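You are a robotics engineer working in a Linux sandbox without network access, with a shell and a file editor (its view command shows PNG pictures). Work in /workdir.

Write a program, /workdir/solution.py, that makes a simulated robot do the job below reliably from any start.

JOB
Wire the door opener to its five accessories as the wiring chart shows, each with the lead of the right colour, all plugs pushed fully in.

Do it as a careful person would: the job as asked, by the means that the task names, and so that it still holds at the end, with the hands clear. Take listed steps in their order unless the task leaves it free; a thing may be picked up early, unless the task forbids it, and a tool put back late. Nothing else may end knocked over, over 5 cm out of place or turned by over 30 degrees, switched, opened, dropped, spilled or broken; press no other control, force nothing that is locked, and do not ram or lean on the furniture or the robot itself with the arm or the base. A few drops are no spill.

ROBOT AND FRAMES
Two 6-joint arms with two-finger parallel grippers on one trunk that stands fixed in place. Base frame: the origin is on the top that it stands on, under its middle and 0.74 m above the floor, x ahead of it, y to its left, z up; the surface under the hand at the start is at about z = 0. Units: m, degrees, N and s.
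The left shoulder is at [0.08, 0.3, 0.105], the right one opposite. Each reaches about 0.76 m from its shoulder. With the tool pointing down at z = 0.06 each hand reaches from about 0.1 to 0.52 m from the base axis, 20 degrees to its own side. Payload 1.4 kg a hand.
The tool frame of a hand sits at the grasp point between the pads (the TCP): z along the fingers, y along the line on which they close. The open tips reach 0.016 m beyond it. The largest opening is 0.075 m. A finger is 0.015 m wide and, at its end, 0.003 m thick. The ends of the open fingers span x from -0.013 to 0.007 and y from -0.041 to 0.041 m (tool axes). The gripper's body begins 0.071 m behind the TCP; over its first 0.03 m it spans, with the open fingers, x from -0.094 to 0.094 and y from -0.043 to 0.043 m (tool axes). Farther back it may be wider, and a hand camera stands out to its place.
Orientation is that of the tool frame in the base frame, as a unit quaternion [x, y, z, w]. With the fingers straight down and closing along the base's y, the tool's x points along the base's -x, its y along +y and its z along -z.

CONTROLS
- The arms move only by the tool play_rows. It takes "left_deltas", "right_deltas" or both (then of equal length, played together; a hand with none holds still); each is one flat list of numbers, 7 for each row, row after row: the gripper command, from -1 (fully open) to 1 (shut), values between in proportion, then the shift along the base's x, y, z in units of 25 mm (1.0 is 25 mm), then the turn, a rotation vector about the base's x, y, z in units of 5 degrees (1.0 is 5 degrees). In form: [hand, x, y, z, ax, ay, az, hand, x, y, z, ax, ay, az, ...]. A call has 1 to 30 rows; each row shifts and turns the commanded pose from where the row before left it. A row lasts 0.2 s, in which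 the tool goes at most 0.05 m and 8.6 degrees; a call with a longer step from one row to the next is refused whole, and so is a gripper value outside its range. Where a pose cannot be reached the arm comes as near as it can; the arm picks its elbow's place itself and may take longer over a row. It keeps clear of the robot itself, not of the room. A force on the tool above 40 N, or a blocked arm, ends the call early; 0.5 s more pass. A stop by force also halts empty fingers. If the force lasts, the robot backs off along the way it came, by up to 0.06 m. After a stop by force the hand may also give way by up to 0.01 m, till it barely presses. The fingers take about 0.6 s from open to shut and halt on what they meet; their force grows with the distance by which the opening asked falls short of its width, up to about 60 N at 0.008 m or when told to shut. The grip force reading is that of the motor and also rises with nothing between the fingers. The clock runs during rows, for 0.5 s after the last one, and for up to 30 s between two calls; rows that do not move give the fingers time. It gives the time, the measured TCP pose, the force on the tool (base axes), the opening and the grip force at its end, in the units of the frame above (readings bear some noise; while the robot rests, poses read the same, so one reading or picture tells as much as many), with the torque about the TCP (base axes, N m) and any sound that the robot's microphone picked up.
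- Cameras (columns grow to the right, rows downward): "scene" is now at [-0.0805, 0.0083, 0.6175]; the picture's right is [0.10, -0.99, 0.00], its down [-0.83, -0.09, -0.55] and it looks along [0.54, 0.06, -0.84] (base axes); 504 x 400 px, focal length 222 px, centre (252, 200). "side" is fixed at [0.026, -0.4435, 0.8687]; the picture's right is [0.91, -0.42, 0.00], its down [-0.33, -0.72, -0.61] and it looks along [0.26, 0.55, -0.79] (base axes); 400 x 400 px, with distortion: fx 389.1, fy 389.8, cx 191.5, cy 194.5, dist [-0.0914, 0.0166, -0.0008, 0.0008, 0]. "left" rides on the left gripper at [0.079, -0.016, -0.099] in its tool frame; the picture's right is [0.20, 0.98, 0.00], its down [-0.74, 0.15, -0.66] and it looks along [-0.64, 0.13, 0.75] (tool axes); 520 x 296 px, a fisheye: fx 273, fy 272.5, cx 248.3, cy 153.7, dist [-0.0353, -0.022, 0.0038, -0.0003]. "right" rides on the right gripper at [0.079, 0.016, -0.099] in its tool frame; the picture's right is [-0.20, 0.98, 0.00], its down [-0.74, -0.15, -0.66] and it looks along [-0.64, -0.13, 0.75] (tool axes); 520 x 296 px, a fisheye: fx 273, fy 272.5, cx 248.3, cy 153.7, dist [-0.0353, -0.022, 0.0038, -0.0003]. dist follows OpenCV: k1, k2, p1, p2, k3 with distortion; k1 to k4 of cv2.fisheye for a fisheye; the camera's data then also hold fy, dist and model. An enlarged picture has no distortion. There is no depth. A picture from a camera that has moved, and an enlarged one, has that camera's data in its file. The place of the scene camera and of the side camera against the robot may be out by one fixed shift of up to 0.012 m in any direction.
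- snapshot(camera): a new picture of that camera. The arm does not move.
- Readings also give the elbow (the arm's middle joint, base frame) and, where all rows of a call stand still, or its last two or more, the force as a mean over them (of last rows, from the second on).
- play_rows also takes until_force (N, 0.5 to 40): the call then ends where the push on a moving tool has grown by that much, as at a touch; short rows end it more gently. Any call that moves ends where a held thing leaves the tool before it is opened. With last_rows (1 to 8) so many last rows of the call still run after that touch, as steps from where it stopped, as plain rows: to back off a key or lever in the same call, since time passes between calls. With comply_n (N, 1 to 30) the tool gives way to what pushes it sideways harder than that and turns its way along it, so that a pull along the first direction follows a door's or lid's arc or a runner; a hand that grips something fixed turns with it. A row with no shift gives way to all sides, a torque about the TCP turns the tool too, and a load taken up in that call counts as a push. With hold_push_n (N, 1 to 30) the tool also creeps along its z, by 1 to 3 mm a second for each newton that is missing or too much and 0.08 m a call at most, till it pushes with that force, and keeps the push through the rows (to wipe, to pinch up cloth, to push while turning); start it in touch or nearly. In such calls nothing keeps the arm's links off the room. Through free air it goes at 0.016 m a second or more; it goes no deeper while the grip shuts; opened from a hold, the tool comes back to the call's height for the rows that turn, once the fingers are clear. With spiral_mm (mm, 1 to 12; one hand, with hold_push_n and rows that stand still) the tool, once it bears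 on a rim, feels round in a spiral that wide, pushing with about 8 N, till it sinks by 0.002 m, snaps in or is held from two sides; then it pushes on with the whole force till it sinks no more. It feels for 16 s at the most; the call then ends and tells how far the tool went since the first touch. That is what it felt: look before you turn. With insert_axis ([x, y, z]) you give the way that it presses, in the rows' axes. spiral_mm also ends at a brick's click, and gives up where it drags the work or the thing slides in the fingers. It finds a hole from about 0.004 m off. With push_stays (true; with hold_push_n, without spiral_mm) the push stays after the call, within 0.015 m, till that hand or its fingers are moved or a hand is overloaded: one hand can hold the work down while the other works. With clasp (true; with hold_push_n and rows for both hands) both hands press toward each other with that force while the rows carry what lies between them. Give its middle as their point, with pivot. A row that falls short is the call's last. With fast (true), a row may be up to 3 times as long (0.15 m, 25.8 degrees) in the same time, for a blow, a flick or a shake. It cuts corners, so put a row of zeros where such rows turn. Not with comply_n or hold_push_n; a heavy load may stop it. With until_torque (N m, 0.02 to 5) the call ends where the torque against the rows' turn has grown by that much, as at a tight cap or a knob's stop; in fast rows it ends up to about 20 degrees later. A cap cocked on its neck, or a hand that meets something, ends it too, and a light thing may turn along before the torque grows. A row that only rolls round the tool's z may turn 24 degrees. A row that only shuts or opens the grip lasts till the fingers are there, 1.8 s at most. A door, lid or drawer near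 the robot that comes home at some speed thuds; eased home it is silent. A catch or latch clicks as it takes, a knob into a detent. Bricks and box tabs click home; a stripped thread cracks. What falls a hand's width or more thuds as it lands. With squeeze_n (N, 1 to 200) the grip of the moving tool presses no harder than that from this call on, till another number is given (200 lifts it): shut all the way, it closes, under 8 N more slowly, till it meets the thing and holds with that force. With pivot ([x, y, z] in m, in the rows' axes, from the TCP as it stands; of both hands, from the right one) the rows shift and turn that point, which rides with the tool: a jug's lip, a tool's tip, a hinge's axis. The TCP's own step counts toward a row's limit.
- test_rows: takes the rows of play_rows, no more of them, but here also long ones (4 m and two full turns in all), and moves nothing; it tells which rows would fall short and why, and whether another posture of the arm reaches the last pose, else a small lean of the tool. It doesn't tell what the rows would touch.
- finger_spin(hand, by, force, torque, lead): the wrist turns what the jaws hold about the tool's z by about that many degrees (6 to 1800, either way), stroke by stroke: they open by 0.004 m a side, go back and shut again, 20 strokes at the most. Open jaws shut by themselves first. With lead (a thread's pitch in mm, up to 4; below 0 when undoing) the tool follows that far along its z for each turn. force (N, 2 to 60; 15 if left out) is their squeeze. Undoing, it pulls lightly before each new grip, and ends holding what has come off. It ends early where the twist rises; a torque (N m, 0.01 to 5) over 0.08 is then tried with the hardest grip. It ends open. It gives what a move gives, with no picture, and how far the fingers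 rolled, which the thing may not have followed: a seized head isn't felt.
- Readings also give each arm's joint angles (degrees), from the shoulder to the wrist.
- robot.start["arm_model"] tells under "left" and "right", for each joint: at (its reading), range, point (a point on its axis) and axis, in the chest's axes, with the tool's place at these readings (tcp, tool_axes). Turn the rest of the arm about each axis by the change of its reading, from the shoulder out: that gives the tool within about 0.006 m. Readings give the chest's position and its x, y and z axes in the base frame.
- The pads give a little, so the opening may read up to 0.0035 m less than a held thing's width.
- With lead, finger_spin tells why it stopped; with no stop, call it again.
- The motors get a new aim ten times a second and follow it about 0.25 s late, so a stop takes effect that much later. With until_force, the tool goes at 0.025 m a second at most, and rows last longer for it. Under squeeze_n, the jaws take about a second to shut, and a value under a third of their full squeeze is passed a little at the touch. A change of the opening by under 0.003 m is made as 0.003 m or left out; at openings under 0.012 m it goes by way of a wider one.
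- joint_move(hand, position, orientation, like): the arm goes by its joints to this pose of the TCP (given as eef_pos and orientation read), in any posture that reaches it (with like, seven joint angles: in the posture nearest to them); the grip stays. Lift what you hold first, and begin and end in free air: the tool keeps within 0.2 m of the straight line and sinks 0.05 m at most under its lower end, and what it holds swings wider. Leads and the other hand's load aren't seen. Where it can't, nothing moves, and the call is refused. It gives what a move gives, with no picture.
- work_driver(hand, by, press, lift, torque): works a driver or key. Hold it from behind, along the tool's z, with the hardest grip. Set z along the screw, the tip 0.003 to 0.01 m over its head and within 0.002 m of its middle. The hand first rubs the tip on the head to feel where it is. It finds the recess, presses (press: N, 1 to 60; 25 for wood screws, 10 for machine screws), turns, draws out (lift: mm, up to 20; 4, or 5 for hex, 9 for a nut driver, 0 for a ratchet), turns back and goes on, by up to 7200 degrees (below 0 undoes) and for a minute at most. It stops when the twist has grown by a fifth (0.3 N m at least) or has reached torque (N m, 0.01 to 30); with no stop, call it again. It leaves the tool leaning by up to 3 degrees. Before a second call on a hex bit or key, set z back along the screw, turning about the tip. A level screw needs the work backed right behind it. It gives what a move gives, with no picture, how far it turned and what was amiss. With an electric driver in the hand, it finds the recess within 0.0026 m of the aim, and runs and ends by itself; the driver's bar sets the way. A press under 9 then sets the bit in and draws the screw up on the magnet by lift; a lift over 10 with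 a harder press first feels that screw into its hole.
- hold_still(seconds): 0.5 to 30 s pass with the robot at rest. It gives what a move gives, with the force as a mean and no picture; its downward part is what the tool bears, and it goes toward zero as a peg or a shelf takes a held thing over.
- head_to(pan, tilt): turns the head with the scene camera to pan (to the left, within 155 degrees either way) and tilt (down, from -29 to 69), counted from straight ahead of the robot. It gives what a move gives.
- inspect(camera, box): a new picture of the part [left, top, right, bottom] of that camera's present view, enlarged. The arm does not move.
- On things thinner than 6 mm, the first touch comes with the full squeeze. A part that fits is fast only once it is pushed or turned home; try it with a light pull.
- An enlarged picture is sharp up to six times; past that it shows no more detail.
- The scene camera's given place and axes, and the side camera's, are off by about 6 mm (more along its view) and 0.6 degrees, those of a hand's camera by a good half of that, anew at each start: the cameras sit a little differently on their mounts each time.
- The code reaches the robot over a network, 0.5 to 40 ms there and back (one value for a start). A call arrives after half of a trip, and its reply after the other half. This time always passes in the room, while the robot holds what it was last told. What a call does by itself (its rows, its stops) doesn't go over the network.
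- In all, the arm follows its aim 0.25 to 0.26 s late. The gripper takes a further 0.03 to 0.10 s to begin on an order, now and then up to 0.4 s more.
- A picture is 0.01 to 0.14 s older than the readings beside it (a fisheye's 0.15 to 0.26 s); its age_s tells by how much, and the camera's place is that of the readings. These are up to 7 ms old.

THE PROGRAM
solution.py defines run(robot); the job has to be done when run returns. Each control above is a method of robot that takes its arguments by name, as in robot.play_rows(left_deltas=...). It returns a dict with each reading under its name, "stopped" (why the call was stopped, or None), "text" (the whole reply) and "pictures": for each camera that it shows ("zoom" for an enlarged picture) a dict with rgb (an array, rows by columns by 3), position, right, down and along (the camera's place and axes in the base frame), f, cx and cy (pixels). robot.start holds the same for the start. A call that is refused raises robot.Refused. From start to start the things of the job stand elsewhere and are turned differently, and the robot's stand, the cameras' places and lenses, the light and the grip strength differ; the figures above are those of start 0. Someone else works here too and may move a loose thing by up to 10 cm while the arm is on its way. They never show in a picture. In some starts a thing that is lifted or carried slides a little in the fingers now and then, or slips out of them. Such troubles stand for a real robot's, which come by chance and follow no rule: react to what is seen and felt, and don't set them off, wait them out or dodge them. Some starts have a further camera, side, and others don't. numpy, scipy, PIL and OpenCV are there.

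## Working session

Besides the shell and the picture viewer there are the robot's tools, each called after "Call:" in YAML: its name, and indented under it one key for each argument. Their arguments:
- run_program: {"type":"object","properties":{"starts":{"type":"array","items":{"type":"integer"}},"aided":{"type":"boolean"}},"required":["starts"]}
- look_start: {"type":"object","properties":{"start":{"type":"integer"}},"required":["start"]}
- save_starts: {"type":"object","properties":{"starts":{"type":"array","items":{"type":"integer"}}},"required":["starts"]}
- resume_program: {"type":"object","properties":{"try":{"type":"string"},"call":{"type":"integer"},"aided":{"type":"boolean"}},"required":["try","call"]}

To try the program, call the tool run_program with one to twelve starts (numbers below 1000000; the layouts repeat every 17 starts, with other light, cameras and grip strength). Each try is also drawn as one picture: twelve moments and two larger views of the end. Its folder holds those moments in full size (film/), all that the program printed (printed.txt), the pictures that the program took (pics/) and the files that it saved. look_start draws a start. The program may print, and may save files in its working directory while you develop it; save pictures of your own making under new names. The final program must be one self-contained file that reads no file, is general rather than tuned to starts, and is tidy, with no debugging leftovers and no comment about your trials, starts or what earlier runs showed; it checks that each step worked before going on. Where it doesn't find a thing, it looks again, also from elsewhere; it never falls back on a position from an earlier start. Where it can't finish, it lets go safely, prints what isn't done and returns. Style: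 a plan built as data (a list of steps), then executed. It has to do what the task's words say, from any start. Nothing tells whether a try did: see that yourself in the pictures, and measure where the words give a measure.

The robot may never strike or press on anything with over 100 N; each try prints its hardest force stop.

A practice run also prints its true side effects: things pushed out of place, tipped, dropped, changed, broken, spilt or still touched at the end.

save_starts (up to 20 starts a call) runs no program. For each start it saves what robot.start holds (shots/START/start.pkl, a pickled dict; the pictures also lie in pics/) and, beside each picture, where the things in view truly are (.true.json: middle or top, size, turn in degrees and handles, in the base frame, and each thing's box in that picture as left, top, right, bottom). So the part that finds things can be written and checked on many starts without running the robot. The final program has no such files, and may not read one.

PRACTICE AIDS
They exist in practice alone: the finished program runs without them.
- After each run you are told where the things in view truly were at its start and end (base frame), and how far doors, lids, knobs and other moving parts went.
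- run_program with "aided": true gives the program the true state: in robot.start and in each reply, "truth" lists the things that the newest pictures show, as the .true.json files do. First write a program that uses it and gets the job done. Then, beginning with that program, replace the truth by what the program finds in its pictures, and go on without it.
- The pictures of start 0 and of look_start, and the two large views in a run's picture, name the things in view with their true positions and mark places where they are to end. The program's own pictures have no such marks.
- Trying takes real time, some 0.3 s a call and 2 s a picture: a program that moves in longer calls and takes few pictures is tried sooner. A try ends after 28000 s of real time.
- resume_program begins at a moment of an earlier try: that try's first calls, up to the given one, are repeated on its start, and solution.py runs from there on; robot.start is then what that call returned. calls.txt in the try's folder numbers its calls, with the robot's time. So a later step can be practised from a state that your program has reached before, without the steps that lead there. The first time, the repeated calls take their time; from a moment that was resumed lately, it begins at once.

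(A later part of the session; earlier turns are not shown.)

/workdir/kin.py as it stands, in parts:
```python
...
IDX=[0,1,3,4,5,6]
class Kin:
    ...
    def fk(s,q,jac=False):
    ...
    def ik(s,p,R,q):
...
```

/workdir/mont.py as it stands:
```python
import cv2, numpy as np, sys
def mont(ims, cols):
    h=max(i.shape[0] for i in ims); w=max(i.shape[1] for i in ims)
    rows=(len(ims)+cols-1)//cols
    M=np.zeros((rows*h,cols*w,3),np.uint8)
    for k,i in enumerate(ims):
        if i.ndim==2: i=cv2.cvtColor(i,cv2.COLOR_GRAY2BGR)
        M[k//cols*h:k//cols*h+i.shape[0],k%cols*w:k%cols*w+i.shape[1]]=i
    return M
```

```bash
cd /workdir; python3 -c "import matplotlib; print(matplotlib.__version__)"; python3 -c "import PIL; from PIL import features, ImageFont; print(PIL.__version__, features.check('freetype2'), ImageFont.load_default(20))"; cat > an1.py <<'E'
from kin import *
import pickle,sys
np.set_printoptions(precision=2,suppress=True,linewidth=200,floatmode='fixed')
st,log=pickle.load(open(sys.argv[1],'rb'))
for side in sys.argv[2:]:
    K=Kin(st,side)
    pc=np.array(st[side+'_eef_pos']); Rc=Rot.from_quat(st[side+'_orientation']).as_matrix()
    print(K.p0-pc)
    for s,d,rv,n,still,r in log:
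        if s!=side: continue
        pc=pc+d; Rc=Rot.from_rotvec(np.radians(rv)).as_matrix()@Rc
        q=np.radians(np.array(r[side+'_joint angles'])[IDX])
        p=np.array(r[side+'_eef_pos']); R=Rot.from_quat(r[side+'_orientation']).as_matrix()
        qc=K.ik(pc,Rc,q); qm=K.ik(p,R,q)
        pp,RR,J=K.fk(q,True)
        tau=J.T@np.r_[r[side+'_ft_force'],r[side+'_torque']]
        print(d*1000,rv,'| e',(pc-p)*1000,'dq',np.degrees(qc-qm),'tau',tau,'fk',(pp-p)*1000)
E
python3 an1.py runs/003_start0/log.pkl left
```

```text
12.3.0 True <PIL.ImageFont.FreeTypeFont object at 0x7fc191a49e80>
[0.00 0.00 0.00]
[ -60.00 -150.00    0.00] [0 0 0] | e [-0.40 -2.50  4.60] dq [ 0.63 -1.17  0.26 -0.49  0.54  0.75] tau [-0.44 -0.68 -2.44 -1.77  0.08  0.03] fk [ 0.02  0.34 -0.06]
[3.00 0.00 0.00] [0 0 0] | e [ 2.70 -2.50  4.80] dq [ 0.41 -0.53 -0.64 -0.23  0.54  0.53] tau [-0.40  0.48  0.29 -0.06  0.23 -0.08] fk [0.12 0.34 0.14]
[3.00 0.00 0.00] [0 0 0] | e [ 5.00 -2.70  4.30] dq [ 0.26  0.07 -1.32 -0.05  0.48  0.38] tau [-0.02  0.76  1.46  0.79  0.08 -0.08] fk [-0.19 -0.04 -0.07]
[3.00 0.00 0.00] [0 0 0] | e [ 4.00 -0.90  0.70] dq [ 0.09  0.68 -1.16  0.21  0.51  0.09] tau [ 0.41  1.00  2.13  1.25 -0.09 -0.10] fk [-0.19  0.49  0.02]
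[3.00 0.00 0.00] [0 0 0] | e [ 3.30 -0.20 -2.00] dq [ 0.06  1.20 -1.15  0.45  0.53 -0.06] tau [ 0.36  0.60  2.45  1.82 -0.06 -0.12] fk [ 0.12 -0.05  0.02]
[3.00 0.00 0.00] [0 0 0] | e [ 3.20  0.90 -1.80] dq [-0.11  1.18 -1.16  0.59  0.48 -0.23] tau [ 0.59  1.18  2.63  1.58 -0.19 -0.06] fk [0.36 0.12 0.47]
[3.00 0.00 0.00] [0 0 0] | e [ 3.60  1.90 -1.50] dq [-0.26  1.19 -1.25  0.67  0.47 -0.50] tau [ 0.47  0.94  2.73  1.90 -0.16 -0.06] fk [0.10 0.11 0.14]
[-3.00  0.00  0.00] [0 0 0] | e [ 0.50  1.90 -1.70] dq [-0.06  0.52 -0.28  0.36  0.48 -0.30] tau [ 0.24  0.34  0.63  0.32 -0.14  0.02] fk [-0.03  0.12  0.48]
[-3.00  0.00  0.00] [0 0 0] | e [-2.20  2.70 -2.00] dq [-0.03 -0.05  0.59  0.17  0.43 -0.15] tau [-0.24 -0.25 -0.99 -0.81  0.00  0.02] fk [0.38 0.16 0.13]
[-3.00  0.00  0.00] [0 0 0] | e [-0.90  1.20  2.20] dq [ 0.14 -0.66  0.30 -0.01  0.56  0.14] tau [-0.38 -0.34 -1.58 -1.23  0.06  0.06] fk [ 0.01  0.21 -0.19]
[-3.00  0.00  0.00] [0 0 0] | e [-1.40  0.50  4.40] dq [ 0.21 -1.24  0.50 -0.20  0.44  0.33] tau [-0.39 -0.54 -2.36 -1.82  0.02  0.08] fk [ 0.36 -0.11  0.69]
[-3.00  0.00  0.00] [0 0 0] | e [-1.40 -0.30  4.30] dq [ 0.33 -1.40  0.70 -0.48  0.44  0.45] tau [-0.43 -0.39 -2.12 -1.66  0.10  0.02] fk [0.29 0.45 0.29]
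[-3.00  0.00  0.00] [0 0 0] | e [-1.40 -1.20  4.30] dq [ 0.50 -1.40  0.66 -0.55  0.49  0.50] tau [-0.54 -0.53 -2.27 -1.71  0.16  0.07] fk [0.30 0.27 0.43]
[-3.00  0.00  0.00] [0 0 0] | e [-1.70 -1.00  4.00] dq [ 0.52 -1.58  0.92 -0.74  0.54  0.53] tau [-0.76 -0.23 -2.03 -1.71  0.31 -0.01] fk [-0.15 -0.03  0.08]
[-3.00  0.00  0.00] [0 0 0] | e [-1.80 -1.60  3.70] dq [ 0.60 -1.43  0.81 -0.66  0.50  0.60] tau [-0.57 -0.73 -2.57 -1.82  0.15  0.08] fk [-0.29  0.07  0.45]
[-3.00  0.00  0.00] [0 0 0] | e [-1.40 -0.80  3.10] dq [ 0.46 -1.42  0.91 -0.78  0.51  0.46] tau [-0.35 -0.45 -2.36 -1.79  0.03  0.08] fk [0.31 0.18 0.63]
[-3.00  0.00  0.00] [0 0 0] | e [-1.30 -1.60  3.60] dq [ 0.58 -1.32  0.65 -0.62  0.51  0.58] tau [-0.81 -0.43 -2.13 -1.62  0.27  0.00] fk [-0.00  0.30 -0.03]
[-3.00  0.00  0.00] [0 0 0] | e [-1.50 -0.90  3.80] dq [ 0.47 -1.33  0.62 -0.48  0.46  0.47] tau [-0.83 -0.78 -2.54 -1.69  0.24  0.04] fk [0.36 0.18 0.38]
[-3.00  0.00  0.00] [0 0 0] | e [-1.80 -1.00  3.30] dq [ 0.51 -1.37  0.78 -0.59  0.47  0.52] tau [-0.53 -0.80 -2.39 -1.55  0.07  0.00] fk [0.14 0.27 0.65]
[3.00 0.00 0.00] [0 0 0] | e [ 1.20 -1.10  3.50] dq [ 0.30 -0.76 -0.04 -0.38  0.47  0.30] tau [-0.11 -0.23 -0.84 -0.58  0.01  0.02] fk [-0.22  0.35 -0.02]
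[3.00 0.00 0.00] [0 0 0] | e [ 3.90 -1.80  3.40] dq [ 0.21 -0.14 -0.82 -0.23  0.46  0.10] tau [ 0.26  0.45  0.99  0.56 -0.10 -0.04] fk [ 0.13 -0.08  0.25]
[3.00 0.00 0.00] [0 0 0] | e [ 5.10 -1.50  2.10] dq [ 0.07  0.43 -1.19 -0.06  0.41 -0.16] tau [ 0.32  0.80  1.97  1.21 -0.14 -0.07] fk [-0.27  0.11  0.06]
[3.00 0.00 0.00] [0 0 0] | e [ 3.90 -0.10 -1.30] dq [ 0.04  0.97 -0.99  0.17  0.56 -0.31] tau [ 0.35  0.61  2.32  1.72 -0.12 -0.10] fk [-0.07  0.01  0.27]
[3.00 0.00 0.00] [0 0 0] | e [ 3.50  1.50 -1.60] dq [-0.23  0.92 -0.83  0.27  0.46 -0.46] tau [ 0.58  0.71  2.12  1.40 -0.24 -0.03] fk [0.29 0.43 0.33]
[3.00 0.00 0.00] [0 0 0] | e [ 3.60  2.30 -1.10] dq [-0.38  0.96 -0.98  0.49  0.41 -0.50] tau [ 0.67  0.76  2.45  1.66 -0.26 -0.06] fk [-0.21  0.14 -0.05]
[0.00 3.00 0.00] [0 0 0] | e [ 2.50  3.50 -1.30] dq [-0.48  0.61 -0.48  0.33  0.41 -0.60] tau [ 0.27  0.54  1.37  0.83 -0.10  0.02] fk [-0.14 -0.09  0.20]
[0.00 3.00 0.00] [0 0 0] | e [ 1.30  4.30 -1.30] dq [-0.52  0.28 -0.04  0.22  0.41 -0.53] tau [ 0.33 -0.29  0.41  0.57 -0.20  0.08] fk [ 0.12 -0.24  0.57]
[0.00 3.00 0.00] [0 0 0] | e [-0.10  4.60 -1.30] dq [-0.48  0.07  0.25  0.24  0.37 -0.60] tau [ 0.13 -0.30 -0.80 -0.51 -0.21  0.15] fk [-0.30  0.03  0.18]
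[0.00 3.00 0.00] [0 0 0] | e [-1.40  4.30 -1.30] dq [-0.35 -0.16  0.56  0.16  0.37 -0.47] tau [ 0.12 -0.25 -0.77 -0.53 -0.17  0.11] fk [-0.03  0.02  0.17]
[0.00 3.00 0.00] [0 0 0] | e [-1.30  4.80 -0.40] dq [-0.39 -0.38  0.60  0.12  0.47 -0.51] tau [ 0.05 -0.77 -1.75 -1.04 -0.23  0.16] fk [0.35 0.11 0.31]
[0.00 3.00 0.00] [0 0 0] | e [-1.10  5.10  0.60] dq [-0.47 -0.61  0.64  0.06  0.46 -0.48] tau [ 0.03 -0.65 -1.86 -1.19 -0.18  0.18] fk [0.55 0.43 0.14]
[ 0.00 -3.00  0.00] [0 0 0] | e [-0.90  2.20  0.70] dq [-0.05 -0.31  0.22  0.17  0.47 -0.05] tau [ 0.35 -0.27 -0.98 -0.74 -0.26  0.15] fk [0.50 0.04 0.24]
[ 0.00 -3.00  0.00] [0 0 0] | e [-0.60  0.40  0.70] dq [ 0.18 -0.10 -0.05  0.23  0.47  0.40] tau [ 0.11  0.01  0.10  0.07 -0.05 -0.05] fk [0.18 0.01 0.28]
[ 0.00 -3.00  0.00] [0 0 0] | e [-0.10 -1.80  1.00] dq [ 0.49  0.23 -0.55  0.40  0.47  0.49] tau [-0.49  0.30  0.24 -0.04  0.26 -0.11] fk [0.42 0.09 0.58]
[ 0.00 -3.00  0.00] [0 0 0] | e [ 0.70 -2.70  1.00] dq [ 0.57  0.49 -0.89  0.49  0.47  0.57] tau [-0.35  0.61  1.58  0.96  0.31 -0.22] fk [-0.19  0.12  0.65]
[ 0.00 -3.00  0.00] [0 0 0] | e [ 0.90 -3.50  0.00] dq [ 0.67  0.61 -0.83  0.30  0.47  0.67] tau [-0.23  0.44  1.97  1.47  0.25 -0.25] fk [-0.28 -0.26  0.41]
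[ 0.00 -3.00  0.00] [0 0 0] | e [ 0.70 -2.90 -1.30] dq [ 0.62  0.91 -0.87  0.46  0.53  0.61] tau [-0.08  0.73  2.33  1.64  0.16 -0.21] fk [-0.29 -0.16  0.11]
[ 0.00 -3.00  0.00] [0 0 0] | e [ 0.40 -3.00 -1.70] dq [ 0.58  0.91 -0.78  0.42  0.37  0.57] tau [-0.17  0.58  2.62  2.02  0.22 -0.26] fk [-0.14 -0.15  0.20]
[ 0.00 -3.00  0.00] [0 0 0] | e [ 0.90 -3.20 -1.80] dq [ 0.61  1.09 -1.00  0.51  0.47  0.61] tau [-0.30  0.96  2.58  1.62  0.33 -0.28] fk [ 0.03 -0.04  0.27]
[ 0.00 -3.00  0.00] [0 0 0] | e [ 0.80 -2.60 -2.00] dq [ 0.53  1.02 -0.86  0.45  0.47  0.52] tau [-0.22  0.98  2.55  1.62  0.26 -0.27] fk [-0.29  0.18  0.01]
[ 0.00 -3.00  0.00] [0 0 0] | e [ 1.70 -2.90 -1.50] dq [ 0.52  1.15 -1.17  0.53  0.51  0.52] tau [-0.43  0.82  2.44  1.61  0.36 -0.26] fk [-0.12  0.43 -0.15]
[ 0.00 -3.00  0.00] [0 0 0] | e [ 1.50 -2.30 -1.80] dq [ 0.42  1.15 -1.09  0.56  0.46  0.41] tau [-0.09  1.05  2.62  1.67  0.19 -0.26] fk [0.47 0.08 0.27]
[ 0.00 -3.00  0.00] [0 0 0] | e [ 1.20 -2.20 -1.30] dq [ 0.42  1.09 -1.13  0.66  0.45  0.41] tau [-0.23  0.63  2.36  1.72  0.30 -0.29] fk [0.54 0.13 0.09]
[0.00 3.00 0.00] [0 0 0] | e [ 0.90  0.50 -1.40] dq [ 0.07  0.73 -0.62  0.51  0.45  0.06] tau [-0.24  0.50  1.60  1.11  0.19 -0.16] fk [ 0.24 -0.17 -0.01]
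[0.00 3.00 0.00] [0 0 0] | e [ 0.00  2.60 -1.30] dq [-0.13  0.34 -0.11  0.40  0.44 -0.37] tau [-0.02  0.12  0.27  0.12 -0.03  0.01] fk [-0.09 -0.01  0.62]
[0.00 3.00 0.00] [0 0 0] | e [-0.60  4.70 -1.30] dq [-0.40 -0.02  0.37  0.28  0.44 -0.52] tau [ 0.30 -0.24 -0.12  0.06 -0.21  0.08] fk [-0.39 -0.35  0.62]
[0.00 3.00 0.00] [0 0 0] | e [-1.10  5.90 -1.30] dq [-0.57 -0.16  0.57  0.31  0.39 -0.58] tau [ 0.33 -0.71 -1.43 -0.83 -0.28  0.15] fk [0.31 0.09 0.17]
[0.00 3.00 0.00] [0 0 0] | e [-0.40  5.10  0.90] dq [-0.48 -0.49  0.43  0.17  0.45 -0.59] tau [ 0.31 -0.41 -1.14 -0.76 -0.31  0.18] fk [-0.38 -0.09  0.14]
[0.00 3.00 0.00] [0 0 0] | e [-0.40  4.90  2.40] dq [-0.48 -0.86  0.52  0.03  0.40 -0.59] tau [ 0.07 -0.33 -1.63 -1.32 -0.19  0.20] fk [0.07 0.25 0.03]
[0.00 0.00 3.00] [0 0 0] | e [0.00 4.50 5.30] dq [-0.42 -0.82 -0.22  0.62  0.45 -0.54] tau [ 0.37  0.51  0.13 -0.33 -0.21  0.11] fk [-0.28  0.22  0.07]
[0.00 0.00 3.00] [0 0 0] | e [1.80 3.30 7.70] dq [-0.40 -0.69 -0.99  0.86  0.40 -0.52] tau [ 0.48  0.79  0.52 -0.19 -0.27  0.09] fk [ 0.30  0.32 -0.26]
[0.00 0.00 3.00] [0 0 0] | e [2.30 2.80 7.80] dq [-0.39 -0.66 -1.07  0.76  0.35 -0.50] tau [ 0.28  0.96  1.19  0.32 -0.12  0.05] fk [ 0.36  0.03 -0.01]
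[0.00 0.00 3.00] [0 0 0] | e [2.60 2.20 8.40] dq [-0.30 -0.61 -1.29  0.83  0.40 -0.41] tau [ 0.58  0.81  1.06  0.32 -0.29  0.05] fk [ 0.13  0.39 -0.06]
[0.00 0.00 3.00] [0 0 0] | e [2.00 2.70 7.40] dq [-0.36 -0.68 -0.96  0.66  0.35 -0.47] tau [ 0.53  0.89  1.48  0.64 -0.24  0.05] fk [0.10 0.61 0.19]
[0.00 0.00 3.00] [0 0 0] | e [1.70 2.50 6.80] dq [-0.28 -0.56 -0.96  0.70  0.40 -0.39] tau [ 0.37  1.00  1.26  0.34 -0.13  0.04] fk [-0.01  0.32  0.04]
[ 0.00  0.00 -3.00] [0 0 0] | e [1.20 2.60 3.80] dq [-0.24 -0.59 -0.22  0.14  0.45 -0.35] tau [ 0.46 -0.05 -0.22 -0.16 -0.31  0.12] fk [-0.14  0.23 -0.03]
[ 0.00  0.00 -3.00] [0 0 0] | e [1.10 2.90 0.80] dq [-0.27 -0.69  0.60 -0.58  0.45 -0.38] tau [-0.20 -0.46 -1.40 -0.93 -0.07  0.16] fk [ 0.14  0.35 -0.10]
[ 0.00  0.00 -3.00] [0 0 0] | e [ 0.40  3.00 -0.20] dq [-0.26 -0.77  0.95 -0.75  0.40 -0.37] tau [-0.06 -0.51 -1.42 -0.86 -0.15  0.17] fk [-0.12  0.24  0.59]
[ 0.00  0.00 -3.00] [0 0 0] | e [0.80 2.90 0.10] dq [-0.25 -0.77  0.86 -0.76  0.45 -0.36] tau [-0.09 -0.44 -1.51 -1.04 -0.13  0.16] fk [0.07 0.23 0.44]
[ 0.00  0.00 -3.00] [0 0 0] | e [0.10 3.10 0.00] dq [-0.28 -0.73  0.88 -0.61  0.35 -0.39] tau [ 0.38 -0.72 -1.84 -1.13 -0.37  0.20] fk [-0.13  0.19  0.20]
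[ 0.00  0.00 -3.00] [0 0 0] | e [0.80 2.60 0.70] dq [-0.28 -0.68  0.63 -0.56  0.30 -0.39] tau [ 0.00 -0.50 -1.66 -1.13 -0.16  0.17] fk [-0.08  0.01  0.07]
[ 0.00  0.00 -3.00] [0 0 0] | e [0.50 2.70 0.30] dq [-0.22 -0.70  0.75 -0.61  0.40 -0.34] tau [ 0.34 -0.74 -1.89 -1.15 -0.41  0.26] fk [ 0.02 -0.09  0.40]
[ 0.00  0.00 -3.00] [0 0 0] | e [1.10 2.60 1.20] dq [-0.25 -0.82  0.66 -0.66  0.40 -0.37] tau [ 0.40 -0.76 -1.96 -1.19 -0.37  0.20] fk [-0.12  0.18  0.04]
[ 0.00  0.00 -3.00] [0 0 0] | e [0.70 2.30 0.50] dq [-0.18 -0.62  0.60 -0.54  0.40 -0.29] tau [ 0.20 -0.57 -1.61 -1.03 -0.26  0.20] fk [-0.16 -0.30  0.07]
[ 0.00  0.00 -3.00] [0 0 0] | e [ 0.00  2.80 -0.50] dq [-0.23 -0.71  0.96 -0.71  0.35 -0.34] tau [ 0.24 -0.81 -1.83 -1.04 -0.33  0.22] fk [0.14 0.33 0.17]
[ 0.00  0.00 -3.00] [0 0 0] | e [0.40 2.90 0.30] dq [-0.25 -0.74  0.80 -0.63  0.40 -0.36] tau [-0.07 -0.66 -1.82 -1.17 -0.12  0.17] fk [0.06 0.66 0.08]
[ 0.00  0.00 -3.00] [0 0 0] | e [ 0.90  2.30 -0.10] dq [-0.17 -0.67  0.78 -0.78  0.45 -0.28] tau [ 0.26 -0.60 -1.89 -1.29 -0.32  0.21] fk [0.46 0.11 0.04]
[0.00 0.00 3.00] [0 0 0] | e [1.00 2.20 2.80] dq [-0.15 -0.66  0.11 -0.11  0.45 -0.38] tau [ 0.35  0.03 -0.64 -0.61 -0.28  0.14] fk [0.18 0.20 0.00]
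[0.00 0.00 3.00] [0 0 0] | e [1.40 1.90 5.60] dq [-0.18 -0.62 -0.58  0.49  0.35 -0.41] tau [ 0.32  0.35  0.06 -0.28 -0.20  0.08] fk [ 0.21  0.08 -0.13]
[0.00 0.00 3.00] [0 0 0] | e [3.50 1.10 7.80] dq [-0.15 -0.66 -1.14  0.51  0.50 -0.37] tau [ 0.34  0.97  1.18  0.35 -0.14  0.03] fk [ 0.44  0.19 -0.13]
[0.00 0.00 3.00] [0 0 0] | e [2.70 1.40 7.60] dq [-0.18 -0.63 -1.08  0.64  0.40 -0.41] tau [ 0.67  1.13  1.35  0.33 -0.25  0.04] fk [0.52 0.06 0.05]
[0.00 0.00 3.00] [0 0 0] | e [2.40 1.20 7.00] dq [-0.13 -0.65 -0.92  0.50  0.40 -0.36] tau [ 0.10  0.89  0.84  0.03 -0.01  0.00] fk [ 0.29 -0.17  0.48]
[0.00 0.00 3.00] [0 0 0] | e [2.30 1.60 7.30] dq [-0.21 -0.59 -1.05  0.67  0.35 -0.43] tau [ 0.33  0.82  1.50  0.73 -0.10 -0.03] fk [0.22 0.22 0.43]
[0 0 0] [1.00 0.00 0.00] | e [1.80 0.10 5.80] dq [ 0.12 -0.22 -1.16  0.75  0.53 -0.00] tau [ 0.04  0.74  0.95  0.27 -0.01 -0.05] fk [-0.04  0.24  0.51]
[0 0 0] [1.00 0.00 0.00] | e [ 1.70 -1.70  3.90] dq [ 0.35  0.16 -1.20  0.66  0.50  0.45] tau [-0.21  0.73  1.76  1.04  0.19 -0.20] fk [0.10 0.01 0.08]
[0 0 0] [1.00 0.00 0.00] | e [ 0.90 -2.50  1.50] dq [ 0.60  0.67 -1.24  0.81  0.68  0.71] tau [-0.43  0.85  2.03  1.20  0.25 -0.18] fk [0.13 0.00 0.03]
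[0 0 0] [1.00 0.00 0.00] | e [ 0.70 -3.30  0.70] dq [ 0.64  1.00 -1.45  0.99  0.49  0.75] tau [-0.39  0.81  2.23  1.44  0.25 -0.26] fk [0.41 0.07 0.30]
[0 0 0] [-1.00  0.00  0.00] | e [ 0.50 -2.90  0.70] dq [ 0.23  0.52 -0.82  0.43 -0.29  0.33] tau [-0.05  0.55  1.75  1.26  0.09 -0.19] fk [0.08 0.21 0.32]
[0 0 0] [-1.00  0.00  0.00] | e [ 0.60 -2.20  0.60] dq [ 0.06  0.13 -0.32 -0.04 -0.47  0.04] tau [-0.09  0.37  0.97  0.64  0.11 -0.00] fk [ 0.17 -0.03  0.27]
[0 0 0] [-1.00  0.00  0.00] | e [ 0.50 -1.00  0.10] dq [-0.19 -0.24  0.27 -0.51 -0.70 -0.43] tau [ 0.30 -0.33 -1.22 -0.86 -0.14  0.15] fk [-0.06 -0.13 -0.09]
[0 0 0] [-1.00  0.00  0.00] | e [-0.20  1.00  1.10] dq [-0.28 -0.66  0.57 -0.47 -0.37 -0.50] tau [ 0.36 -0.73 -1.71 -1.00 -0.23  0.22] fk [-0.08  0.35  0.27]
[0 0 0] [-1.00  0.00  0.00] | e [-0.10  1.00  1.90] dq [-0.31 -1.15  0.97 -0.92 -0.46 -0.64] tau [ 0.04 -0.48 -1.79 -1.26 -0.09  0.18] fk [-0.16 -0.06  0.47]
[0 0 0] [-1.00  0.00  0.00] | e [-0.90  0.90  3.80] dq [-0.31 -1.47  0.95 -0.72 -0.49 -0.17] tau [ 0.36 -0.57 -2.13 -1.51 -0.30  0.28] fk [0.07 0.23 0.37]
[0 0 0] [-1.00  0.00  0.00] | e [0.00 0.80 4.50] dq [-0.38 -1.40  0.68 -0.65 -0.53 -0.21] tau [ 0.10 -0.44 -2.26 -1.76 -0.20  0.27] fk [0.15 0.33 0.14]
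[0 0 0] [-1.00  0.00  0.00] | e [-0.40  0.90  3.40] dq [-0.46 -1.20  0.74 -0.61 -0.76 -0.40] tau [ 0.02 -0.56 -1.91 -1.34 -0.14  0.23] fk [-0.02  0.09  0.30]
[0 0 0] [1.00 0.00 0.00] | e [-0.20  0.80  3.40] dq [-0.03 -0.76  0.12 -0.04  0.16 -0.00] tau [ 0.31  0.18 -0.85 -0.98 -0.18  0.14] fk [-0.18  0.15 -0.16]
[0 0 0] [1.00 0.00 0.00] | e [-0.10  0.70  3.60] dq [ 0.18 -0.43 -0.36  0.43  0.61  0.30] tau [-0.41  0.39  0.05 -0.31  0.20 -0.07] fk [-0.02  0.39 -0.20]
[0 0 0] [1.00 0.00 0.00] | e [ 0.80 -1.20  3.20] dq [ 0.49 -0.08 -0.74  0.45  0.85  0.72] tau [ 0.16  0.97  1.85  0.93  0.03 -0.11] fk [0.19 0.11 0.21]
[0 0 0] [1.00 0.00 0.00] | e [ 0.90 -2.30  2.80] dq [ 0.45  0.48 -1.30  0.90  0.47  0.79] tau [-0.31  0.79  1.82  1.02  0.23 -0.20] fk [ 0.16 -0.13  0.24]
[0 0 0] [0.00 1.00 0.00] | e [ 1.20 -2.10 -1.20] dq [ 0.24  1.06 -1.04  0.62  0.08  0.36] tau [ 0.01  0.91  2.69  1.81  0.19 -0.25] fk [ 0.42 -0.07  0.50]
[0 0 0] [0.00 1.00 0.00] | e [ 1.00 -2.60 -1.10] dq [ 0.18  1.00 -0.98  0.54 -0.27  0.19] tau [ 0.20  1.00  2.43  1.47  0.09 -0.10] fk [-0.24 -0.06  0.09]
[0 0 0] [0.00 1.00 0.00] | e [ 0.90 -2.30 -1.40] dq [ 0.07  1.09 -1.00  0.60 -0.45 -0.04] tau [ 0.22  0.53  2.19  1.59  0.08 -0.10] fk [-0.33 -0.04  0.18]
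[0 0 0] [0.00 1.00 0.00] | e [ 0.50 -1.60 -0.30] dq [-0.01  1.02 -1.14  0.89 -0.48 -0.13] tau [ 0.21  0.67  2.37  1.67  0.12 -0.14] fk [ 0.21  0.19 -0.01]
[0 0 0] [ 0.00 -1.00  0.00] | e [ 0.20 -1.20 -0.40] dq [ 0.10  0.24 -0.21  0.04 -0.16 -0.01] tau [ 0.27 -0.18  0.58  0.72 -0.12 -0.01] fk [ 0.38 -0.32  0.16]
[0 0 0] [ 0.00 -1.00  0.00] | e [-1.10 -0.10  1.40] dq [ 0.12 -0.62  0.44 -0.24  0.07  0.13] tau [-0.38 -0.62 -1.73 -1.11  0.07  0.06] fk [-0.42 -0.07  0.11]
[0 0 0] [ 0.00 -1.00  0.00] | e [-1.20  0.00  4.20] dq [ 0.25 -1.57  0.90 -0.71  0.39  0.38] tau [-0.19 -0.41 -2.34 -1.88 -0.06  0.15] fk [-0.01  0.13  0.07]
[0 0 0] [ 0.00 -1.00  0.00] | e [-0.90 -0.40  4.70] dq [ 0.38 -1.58  0.77 -0.69  0.59  0.50] tau [-0.44 -0.76 -2.42 -1.65  0.04  0.09] fk [ 0.05  0.49 -0.02]
[0 0 0] [ 0.00 -1.00  0.00] | e [-1.50 -1.10  3.20] dq [ 0.55 -1.21  0.68 -0.53  0.65  0.66] tau [-0.52 -0.79 -2.10 -1.34  0.12 -0.01] fk [0.24 0.08 0.48]
[0 0 0] [ 0.00 -1.00  0.00] | e [-1.20 -1.10  4.00] dq [ 0.47 -1.67  1.03 -0.95  0.54  0.68] tau [-0.31 -0.37 -2.17 -1.76  0.04  0.05] fk [0.05 0.24 0.14]
[0 0 0] [ 0.00 -1.00  0.00] | e [-1.50 -0.80  3.80] dq [ 0.49 -1.45  0.84 -0.68  0.53  0.34] tau [-0.60 -0.57 -2.17 -1.53  0.21  0.05] fk [ 0.31 -0.06  0.51]
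[0 0 0] [ 0.00 -1.00  0.00] | e [-1.00 -1.40  3.00] dq [ 0.50 -1.41  0.96 -0.96  0.48  0.45] tau [-0.58 -0.52 -2.50 -1.90  0.20  0.07] fk [ 0.13  0.22 -0.08]
[0 0 0] [0.00 1.00 0.00] | e [-0.40 -1.70  4.00] dq [ 0.33 -0.36 -0.50  0.39  0.13  0.31] tau [-0.10  0.45 -0.24 -0.65  0.10 -0.02] fk [ 0.19 -0.06  0.28]
[0 0 0] [0.00 1.00 0.00] | e [ 0.70 -2.20  1.70] dq [ 0.14  0.42 -0.91  0.54 -0.28  0.13] tau [-0.01  0.99  2.21  1.24  0.12 -0.12] fk [-0.07  0.41 -0.11]
[0 0 0] [0.00 1.00 0.00] | e [ 1.80 -2.10 -0.80] dq [-0.08  1.20 -1.26  0.70 -0.58 -0.19] tau [ 0.35  0.91  2.61  1.71 -0.04 -0.11] fk [-0.12  0.10 -0.29]
[0 0 0] [0.00 1.00 0.00] | e [ 0.70 -1.60 -0.40] dq [-0.05  0.92 -0.99  0.69 -0.56 -0.28] tau [ 0.25  1.01  2.66  1.67  0.06 -0.13] fk [0.24 0.14 0.52]
[0 0 0] [0.00 0.00 1.00] | e [ 1.00 -0.80 -0.60] dq [-0.14  0.72 -0.72  0.51 -0.24  0.52] tau [ 0.51  0.57  1.66  1.09 -0.08 -0.15] fk [ 0.03 -0.18  0.45]
[0 0 0] [0.00 0.00 1.00] | e [ 0.90  0.00 -0.60] dq [-0.29  0.70 -0.67  0.59 -0.29  0.56] tau [ 0.11  0.38  1.18  0.82  0.08 -0.11] fk [0.06 0.34 0.42]
[0 0 0] [0.00 0.00 1.00] | e [ 0.60  0.80 -0.80] dq [-0.31  0.62 -0.53  0.56 -0.19  0.28] tau [ 0.39 -0.18  0.29  0.40 -0.15 -0.05] fk [-0.21  0.15  0.23]
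[0 0 0] [0.00 0.00 1.00] | e [ 0.50  1.10 -0.80] dq [-0.39  0.53 -0.41  0.53 -0.19  0.63] tau [ 0.36 -0.25  0.12  0.30 -0.14 -0.03] fk [0.37 0.21 0.18]
[0 0 0] [ 0.00  0.00 -1.00] | e [ 0.50  1.10 -0.80] dq [-0.29  0.62 -0.53  0.56 -0.20 -0.27] tau [-0.06  0.12  0.32  0.18  0.05 -0.01] fk [-0.01  0.47  0.24]
[0 0 0] [ 0.00  0.00 -1.00] | e [ 0.60  0.70 -0.80] dq [-0.21  0.71 -0.65  0.60 -0.20 -0.50] tau [ 0.14  0.25  0.68  0.42 -0.05  0.06] fk [-0.34 -0.14  0.27]
[0 0 0] [ 0.00  0.00 -1.00] | e [ 0.60  0.10 -0.70] dq [-0.09  0.80 -0.79  0.65 -0.20 -0.69] tau [-0.10  0.19  0.64  0.42  0.07 -0.02] fk [-0.36 -0.20  0.36]
[0 0 0] [ 0.00  0.00 -1.00] | e [ 0.80 -0.30 -0.70] dq [-0.11  0.82 -0.82  0.61 -0.31 -0.56] tau [ 0.53  0.18  0.89  0.71 -0.25  0.08] fk [-0.17  0.09  0.35]
[0 0 0] [ 0.00  0.00 -1.00] | e [ 1.10 -0.70 -0.80] dq [-0.07  0.93 -0.93  0.63 -0.31 -0.50] tau [-0.18  0.46  1.35  0.89  0.17 -0.06] fk [-0.14  0.05  0.24]
[0 0 0] [ 0.00  0.00 -1.00] | e [ 1.40 -0.80 -0.80] dq [-0.07  1.01 -1.04  0.66 -0.31 -0.58] tau [ 0.03  0.38  1.35  0.97  0.08 -0.06] fk [-0.08  0.08 -0.28]
[0 0 0] [ 0.00  0.00 -1.00] | e [ 1.30 -1.60 -0.70] dq [ 0.05  1.07 -1.14  0.71 -0.31 -0.43] tau [-0.16  0.83  2.23  1.43  0.23 -0.09] fk [ 0.22 -0.14  0.19]
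[0 0 0] [ 0.00  0.00 -1.00] | e [ 1.20 -2.30 -0.80] dq [ 0.17  1.13 -1.20  0.71 -0.31 -0.39] tau [-0.17  0.75  2.16  1.44  0.19 -0.12] fk [ 0.16 -0.15  0.08]
[0 0 0] [0.00 0.00 1.00] | e [ 1.00 -2.30 -0.90] dq [ 0.08  1.02 -1.03  0.64 -0.30  0.41] tau [-0.03  0.72  2.33  1.61  0.17 -0.20] fk [-0.05 -0.22 -0.01]
[0 0 0] [0.00 0.00 1.00] | e [ 0.80 -2.20 -1.00] dq [ 0.05  0.94 -0.90  0.59 -0.29  0.69] tau [ 0.24  1.01  2.55  1.58  0.04 -0.18] fk [-0.00 -0.10 -0.11]
[0 0 0] [0.00 0.00 1.00] | e [ 0.70 -1.60 -0.90] dq [-0.02  0.86 -0.81  0.58 -0.30  0.58] tau [ 0.10  0.90  2.25  1.36  0.11 -0.16] fk [0.51 0.11 0.38]
[0 0 0] [0.00 0.00 1.00] | e [ 0.70 -0.60 -0.80] dq [-0.18  0.74 -0.69  0.56 -0.30  0.51] tau [-0.25  0.51  1.40  0.90  0.26 -0.21] fk [ 0.22 -0.14  0.49]
[ 60.00 150.00   0.00] [0 0 0] | e [ 1.50 -0.40 -1.30] dq [-0.07  1.15 -1.21  0.85 -0.36 -0.30] tau [ 0.36  1.15  2.82  1.87 -0.10  0.07] fk [-0.18  0.26  0.07]Traceback (most recent call last):
  File "<string>", line 1, in <module>
    import matplotlib; print(matplotlib.__version__)
    ^^^^^^^^^^^^^^^^^
ModuleNotFoundError: No module named 'matplotlib'
```

```bash
cd /workdir; cat > lib0.py <<'E'
import pickle,time,cv2
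def rv(R): return Rot.from_matrix(R).as_rotvec()
def rot(v): return Rot.from_rotvec(v).as_matrix()
DOWN=np.diag([-1.,1,-1])
def down(yaw,lean=0): return rot([0,0,np.radians(yaw)])@rot([0,-np.radians(lean),0])@DOWN
BAND=np.radians([0.42,0.95,0.85,0.6,0.42,0.5])
LOG=[]
class Arm:
    def __init__(s,robot,side):
        s.robot=robot; s.side=side; s.K=Kin(robot.start,side); s.grip=-1
        s.read(robot.start); s.pc=s.p.copy(); s.Rc=s.R.copy(); s.qc=s.q.copy(); s.slack=np.zeros(6)
    def read(s,r):
        s.r=r
        s.p=np.array(r[s.side+'_eef_pos']); s.R=Rot.from_quat(r[s.side+'_orientation']).as_matrix()
        s.q=s.K.ik(s.p,s.R,np.radians(np.array(r[s.side+'_joint angles'])[IDX]))
        s.f=np.array(r[s.side+'_ft_force']); s.gap=r[s.side+'_finger_gap']
    def send(s,poses,still=1,**k):
        rows=[]; p,R=s.pc,s.Rc
        for pn,Rn in poses:
            rows+=[s.grip]+list((pn-p)/0.025)+list(np.degrees(rv(Rn@R.T))/5); p,R=pn,Rn
        rows+=[s.grip,0,0,0,0,0,0]*still
        r=s.robot.play_rows(**{s.side+'_deltas':[float(x) for x in rows]},**k)
        q0,qc0=s.q,s.qc
        s.pc,s.Rc=p,R; s.qc=s.K.ik(p,R,s.qc); s.read(r)
        moved=s.q-q0
        s.slack=np.clip(s.slack+(s.qc-qc0)-moved,-BAND,BAND)
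        big=np.abs(moved)>np.radians(0.25)
        s.slack[big]=(np.sign(moved)*BAND)[big]
        LOG.append(('move',s.side,s.pc,s.Rc,s.qc,s.q,{a:b for a,b in r.items() if a!='pictures'}))
        if r['stopped']: print('STOP',r['stopped'])
        return r
    def step(s,p,R,speed=0.02,**k):
        qt=s.K.ik(p,R,s.q); d=qt-s.q
        want=np.where(np.abs(d)>np.radians(0.06),np.sign(d)*BAND,s.slack)
        pe,Re=s.K.fk(s.qc+d+want-s.slack)
        w=rv(Re@s.Rc.T); n=int(min(28,max(1,np.ceil(np.linalg.norm(pe-s.pc)/speed),np.ceil(np.linalg.norm(w)/np.radians(6)))))
        return s.send([(s.pc+(pe-s.pc)*i/n,rot(w*i/n)@s.Rc) for i in range(1,n+1)],**k)
    def go(s,p,R,tol=0.0007,tries=5,**k):
        p=np.array(p,float); errs=[]
        for i in range(tries):
            s.step(p,R,**k); errs.append(np.round((s.p-p)*1000,1))
            if np.linalg.norm(s.p-p)<tol: break
        print(s.side,'go',p.round(4),*errs)
    def fingers(s,gap,n=3,**k):
        s.grip=float(np.clip(1-2*gap/0.075,-1,1)); return s.send([],still=n,**k)
def pic(robot,cam,box=None,tag=''):
    r=robot.inspect(camera=cam,box=[int(b) for b in box]) if box is not None else robot.snapshot(camera=cam)
    p=r['pictures']['zoom' if box is not None else cam]
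    LOG.append(('pic',cam,box,tag,p)); return p
def save(robot):
    pickle.dump((robot.start,LOG),open('log.pkl','wb'))
E
cat kin.py lib0.py > solution.py; cat >> solution.py <<'E'
def run(robot):
  try:
    L=Arm(robot,'left')
    pl=[t for t in robot.start['truth'] if t['name']=='white plug'][0]
    c=np.array(pl['centre']); R=down(pl['yaw']+90)
    L.grip=-0.2
    L.go([c[0],c[1],0.12],R)
    pic(robot,'left')
    for z in (0.08,0.05,0.03):
        L.go([c[0],c[1],z],R)
        pic(robot,'left',[190,60,340,210])
    pic(robot,'scene',[170,150,250,215])
    for z in (0.025,0.022,0.019):
        L.go([c[0],c[1],z],R,tries=2); print(L.f)
    pic(robot,'left',[190,60,340,210])
    r=L.fingers(0); print(r['text'])
    pic(robot,'left',[190,60,340,210])
    L.go([c[0],c[1],0.06],R)
    pic(robot,'left',[190,60,340,210])
    pic(robot,'left')
    print([t for t in L.r['truth'] if t['name']=='white plug'])
    R=down(5)
    L.go([0.35,0.18,0.055],R)
    pic(robot,'left')
    pic(robot,'left',[190,90,340,240])
    pic(robot,'scene',[170,130,250,195])
    L.go([0.38,0.21,0.055],R)
    pic(robot,'left')
    pic(robot,'left',[190,90,340,240])
    pic(robot,'scene',[170,130,250,195])
    print([t for t in L.r['truth'] if t['name']=='white plug'])
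  finally: save(robot)
E
```

```text
(no output)
```

Call:
run_program:
  starts: [0]
  aided: true

```text
start 0: the program ran to its end; ended at 42 s after 55 calls; force stops 1, the hardest at 43 N; side effects: none; picture: runs/004_start0/film.png
truly, at the start (base frame, m): yellow lead middle [0.161, 0.079, 0.003]; yellow plug middle [0.261, 0.04, 0.008], turned -83.0 degrees; yellow plug middle [0.25, 0.139, 0.008], turned -83.0 degrees; white lead middle [0.222, 0.265, 0.003]; white plug middle [0.319, 0.217, 0.008], turned -89.0 degrees; white plug middle [0.316, 0.317, 0.008], turned -89.0 degrees; red lead middle [0.215, -0.102, 0.003]; red plug middle [0.321, -0.087, 0.008], turned -110.0 degrees; red plug middle [0.287, -0.181, 0.008], turned -110.0 degrees; purple lead middle [0.254, 0.071, 0.003]; purple plug middle [0.336, 0.142, 0.008], turned -77.0 degrees; purple plug middle [0.358, 0.044, 0.008], turned -77.0 degrees; orange lead middle [0.275, -0.207, 0.003]; orange plug middle [0.373, -0.163, 0.008], turned -94.0 degrees; orange plug middle [0.366, -0.263, 0.008], turned -94.0 degrees; wiring chart middle [0.66, 0.119, 0.168], turned -85.0 degrees
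truly, at the end (base frame, m): yellow lead middle [0.161, 0.079, 0.003]; yellow plug middle [0.261, 0.04, 0.008], turned -83.0 degrees; yellow plug middle [0.25, 0.139, 0.008], turned -83.0 degrees; white lead middle [0.222, 0.265, 0.003]; white plug middle [0.319, 0.217, 0.008], turned -89.0 degrees; white plug middle [0.316, 0.317, 0.008], turned -89.0 degrees; red lead middle [0.215, -0.102, 0.003]; red plug middle [0.321, -0.087, 0.008], turned -110.0 degrees; red plug middle [0.287, -0.181, 0.008], turned -110.0 degrees; purple lead middle [0.254, 0.071, 0.003]; purple plug middle [0.336, 0.142, 0.008], turned -77.0 degrees; purple plug middle [0.358, 0.044, 0.008], turned -77.0 degrees; orange lead middle [0.275, -0.207, 0.003]; orange plug middle [0.373, -0.163, 0.008], turned -94.0 degrees; orange plug middle [0.366, -0.263, 0.008], turned -94.0 degrees; wiring chart middle [0.66, 0.119, 0.168], turned -85.0 degrees
.   1.2 -0.4]
left go [0.319 0.217 0.05 ] [-0.9 -0.5  0.2] [ 1.1  0.7 -1. ] [ 0.  -1.2  0.1] [-0.8  1.4 -0.9] [ 0.5 -1.6  0.4]
left go [0.319 0.217 0.03 ] [0.3 0.4 7.5] [ 0.5 -1.1  5.6] [0.8 0.4 4.7] [0.3 0.6 3.1] [-0.1  0.5  1.7]
left go [0.319 0.217 0.025] [-0.1  0.5  6.3] [-1.7  1.1  4.7]
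[-9.8 -4.2 31.2]
STOP stopped in row 2 (left hand): the force on the tool passed its limit at 43 N (the readings are from after the stop); the commanded pose is now the measured one
left go [0.319 0.217 0.022] [-1.3  0.9  6.7] [ 1.4  0.3 12.7]
[-1.7 -1.9  5.1]
left go [0.319 0.217 0.019] [ 2.7  0.5 12. ] [ 0.4  1.  10.2]
[-11.3  -0.4  27.9]
time: 25.6
left_eef_pos: [0.3175, 0.2369, 0.0306]
left_orientation: [-0.031, 0.999, 0.041, 0.001]
left_ft_force: [-9.4, 5.6, 29.2]
left_mean force: [-10.25, 4.94, 28.44]
left_torque: [-0.17, -3.18, 0.39]
left_finger_gap: 0.0
left_gripper_force: 45.8
left_joint angles: [13.8, 12.5, 0.0, 112.8, 55.9, 94.6, 17.4]
left_elbow: [0.1351, 0.2821, 0.363]
right_eef_pos: [0.3989, -0.2947, 0.1247]
right_orientation: [0.003, 1.0, 0.005, -0.003]
right_ft_force: [-0.1, 0.1, 0.0]
right_mean force: [-0.14, 0.01, -0.21]
right_torque: [0.03, -0.04, 0.0]
right_finger_gap: 0.075
right_gripper_force: 0.0
right_joint angles: [0.5, 25.4, 0.0, 73.5, 81.5, 89.4, 0.8]
right_elbow: [0.1929, -0.2992, 0.3432]
left joints allow a turn about the tool's z of: [140.0, -100.0]
chest position: [0.0001, 0.0001, 0.1052]
chest axes: [[1.0, 0.0, 0.0004], [0.0, 1.0, 0.0002], [-0.0004, -0.0002, 1.0]]
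head pan, tilt: [5.9, 56.8]
stops so far: 1, the hardest at 43 N
left go [0.319 0.217 0.06 ] [ -4.1  18.  -19.2] [ -1.3 -42.1 -13.5] [ 2.7 -3.6 -4.9] [1.7 1.  2.1] [-2.1  0.9  0.8]
[{'name': 'white plug', 'centre': [0.319, 0.217, 0.008], 'size': [0.015, 0.015, 0.048], 'yaw': -89.0, 'tilt': 90, 'foot_top_z': [0.0, 0.015]}, {'name': 'white plug', 'centre': [0.316, 0.317, 0.008], 'size': [0.015, 0.015, 0.048], 'yaw': -89.0, 'tilt': 90, 'foot_top_z': [0.0, 0.015]}]
left go [0.35  0.18  0.055] [-3.8  3.1 -5.1] [ 6.2 -1.   3.2] [-3.3  0.4 -0.8] [-0.4  0.8 -2. ] [ 1.8 -2.1  1. ]
left go [0.38  0.21  0.055] [ -8.6 -17.5   6.3] [ -8.1 -15.6   6.5] [ -7.6 -14.6   5.9] [ -6.6 -13.6   4.6] [ -6.2 -13.1   4.1]
[{'name': 'white plug', 'centre': [0.319, 0.217, 0.008], 'size': [0.015, 0.015, 0.048], 'yaw': -89.0, 'tilt': 90, 'foot_top_z': [0.0, 0.015]}, {'name': 'white plug', 'centre': [0.316, 0.317, 0.008], 'size': [0.015, 0.015, 0.048], 'yaw': -89.0, 'tilt': 90, 'foot_top_z': [0.0, 0.015]}]
```

```bash
cd /workdir; cat > show.py <<'E'
import sys,pickle
from mont import *
st,log=pickle.load(open(sys.argv[1]+'/log.pkl','rb'))
ims=[]
k=0
a=int(sys.argv[2]) if len(sys.argv)>2 else 0
b=int(sys.argv[3]) if len(sys.argv)>3 else 999
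for e in log:
    if e[0]=='pic':
        if a<=k<b:
            i=cv2.cvtColor(e[4]['rgb'],cv2.COLOR_RGB2BGR).copy(); cv2.putText(i,f'{k} {e[3]}',(5,20),0,0.6,(0,255,255),2); ims.append(i)
        k+=1
cv2.imwrite('v/a.png',mont(ims,4 if len(ims)>9 else 3)); print(k)
E
python3 show.py runs/004_start0; head -3 runs/004_start0/printed.txt
```

```text
15
left go [0.319 0.217 0.12 ] [-1.9 -0.6 -0.4] [0.9 1.  0.1] [ 0.4 -0.3 -0.2]
left go [0.319 0.217 0.08 ] [-0.6  1.3 -0.5] [ 1.1 -1.2 -0.1] [-0.6  0.9 -0.3] [ 0.1 -1.4  0.3] [-1.   1.2 -0.4]
left go [0.319 0.217 0.05 ] [-0.9 -0.5  0.2] [ 1.1  0.7 -1. ] [ 0.  -1.2  0.1] [-0.8  1.4 -0.9] [ 0.5 -1.6  0.4]
```

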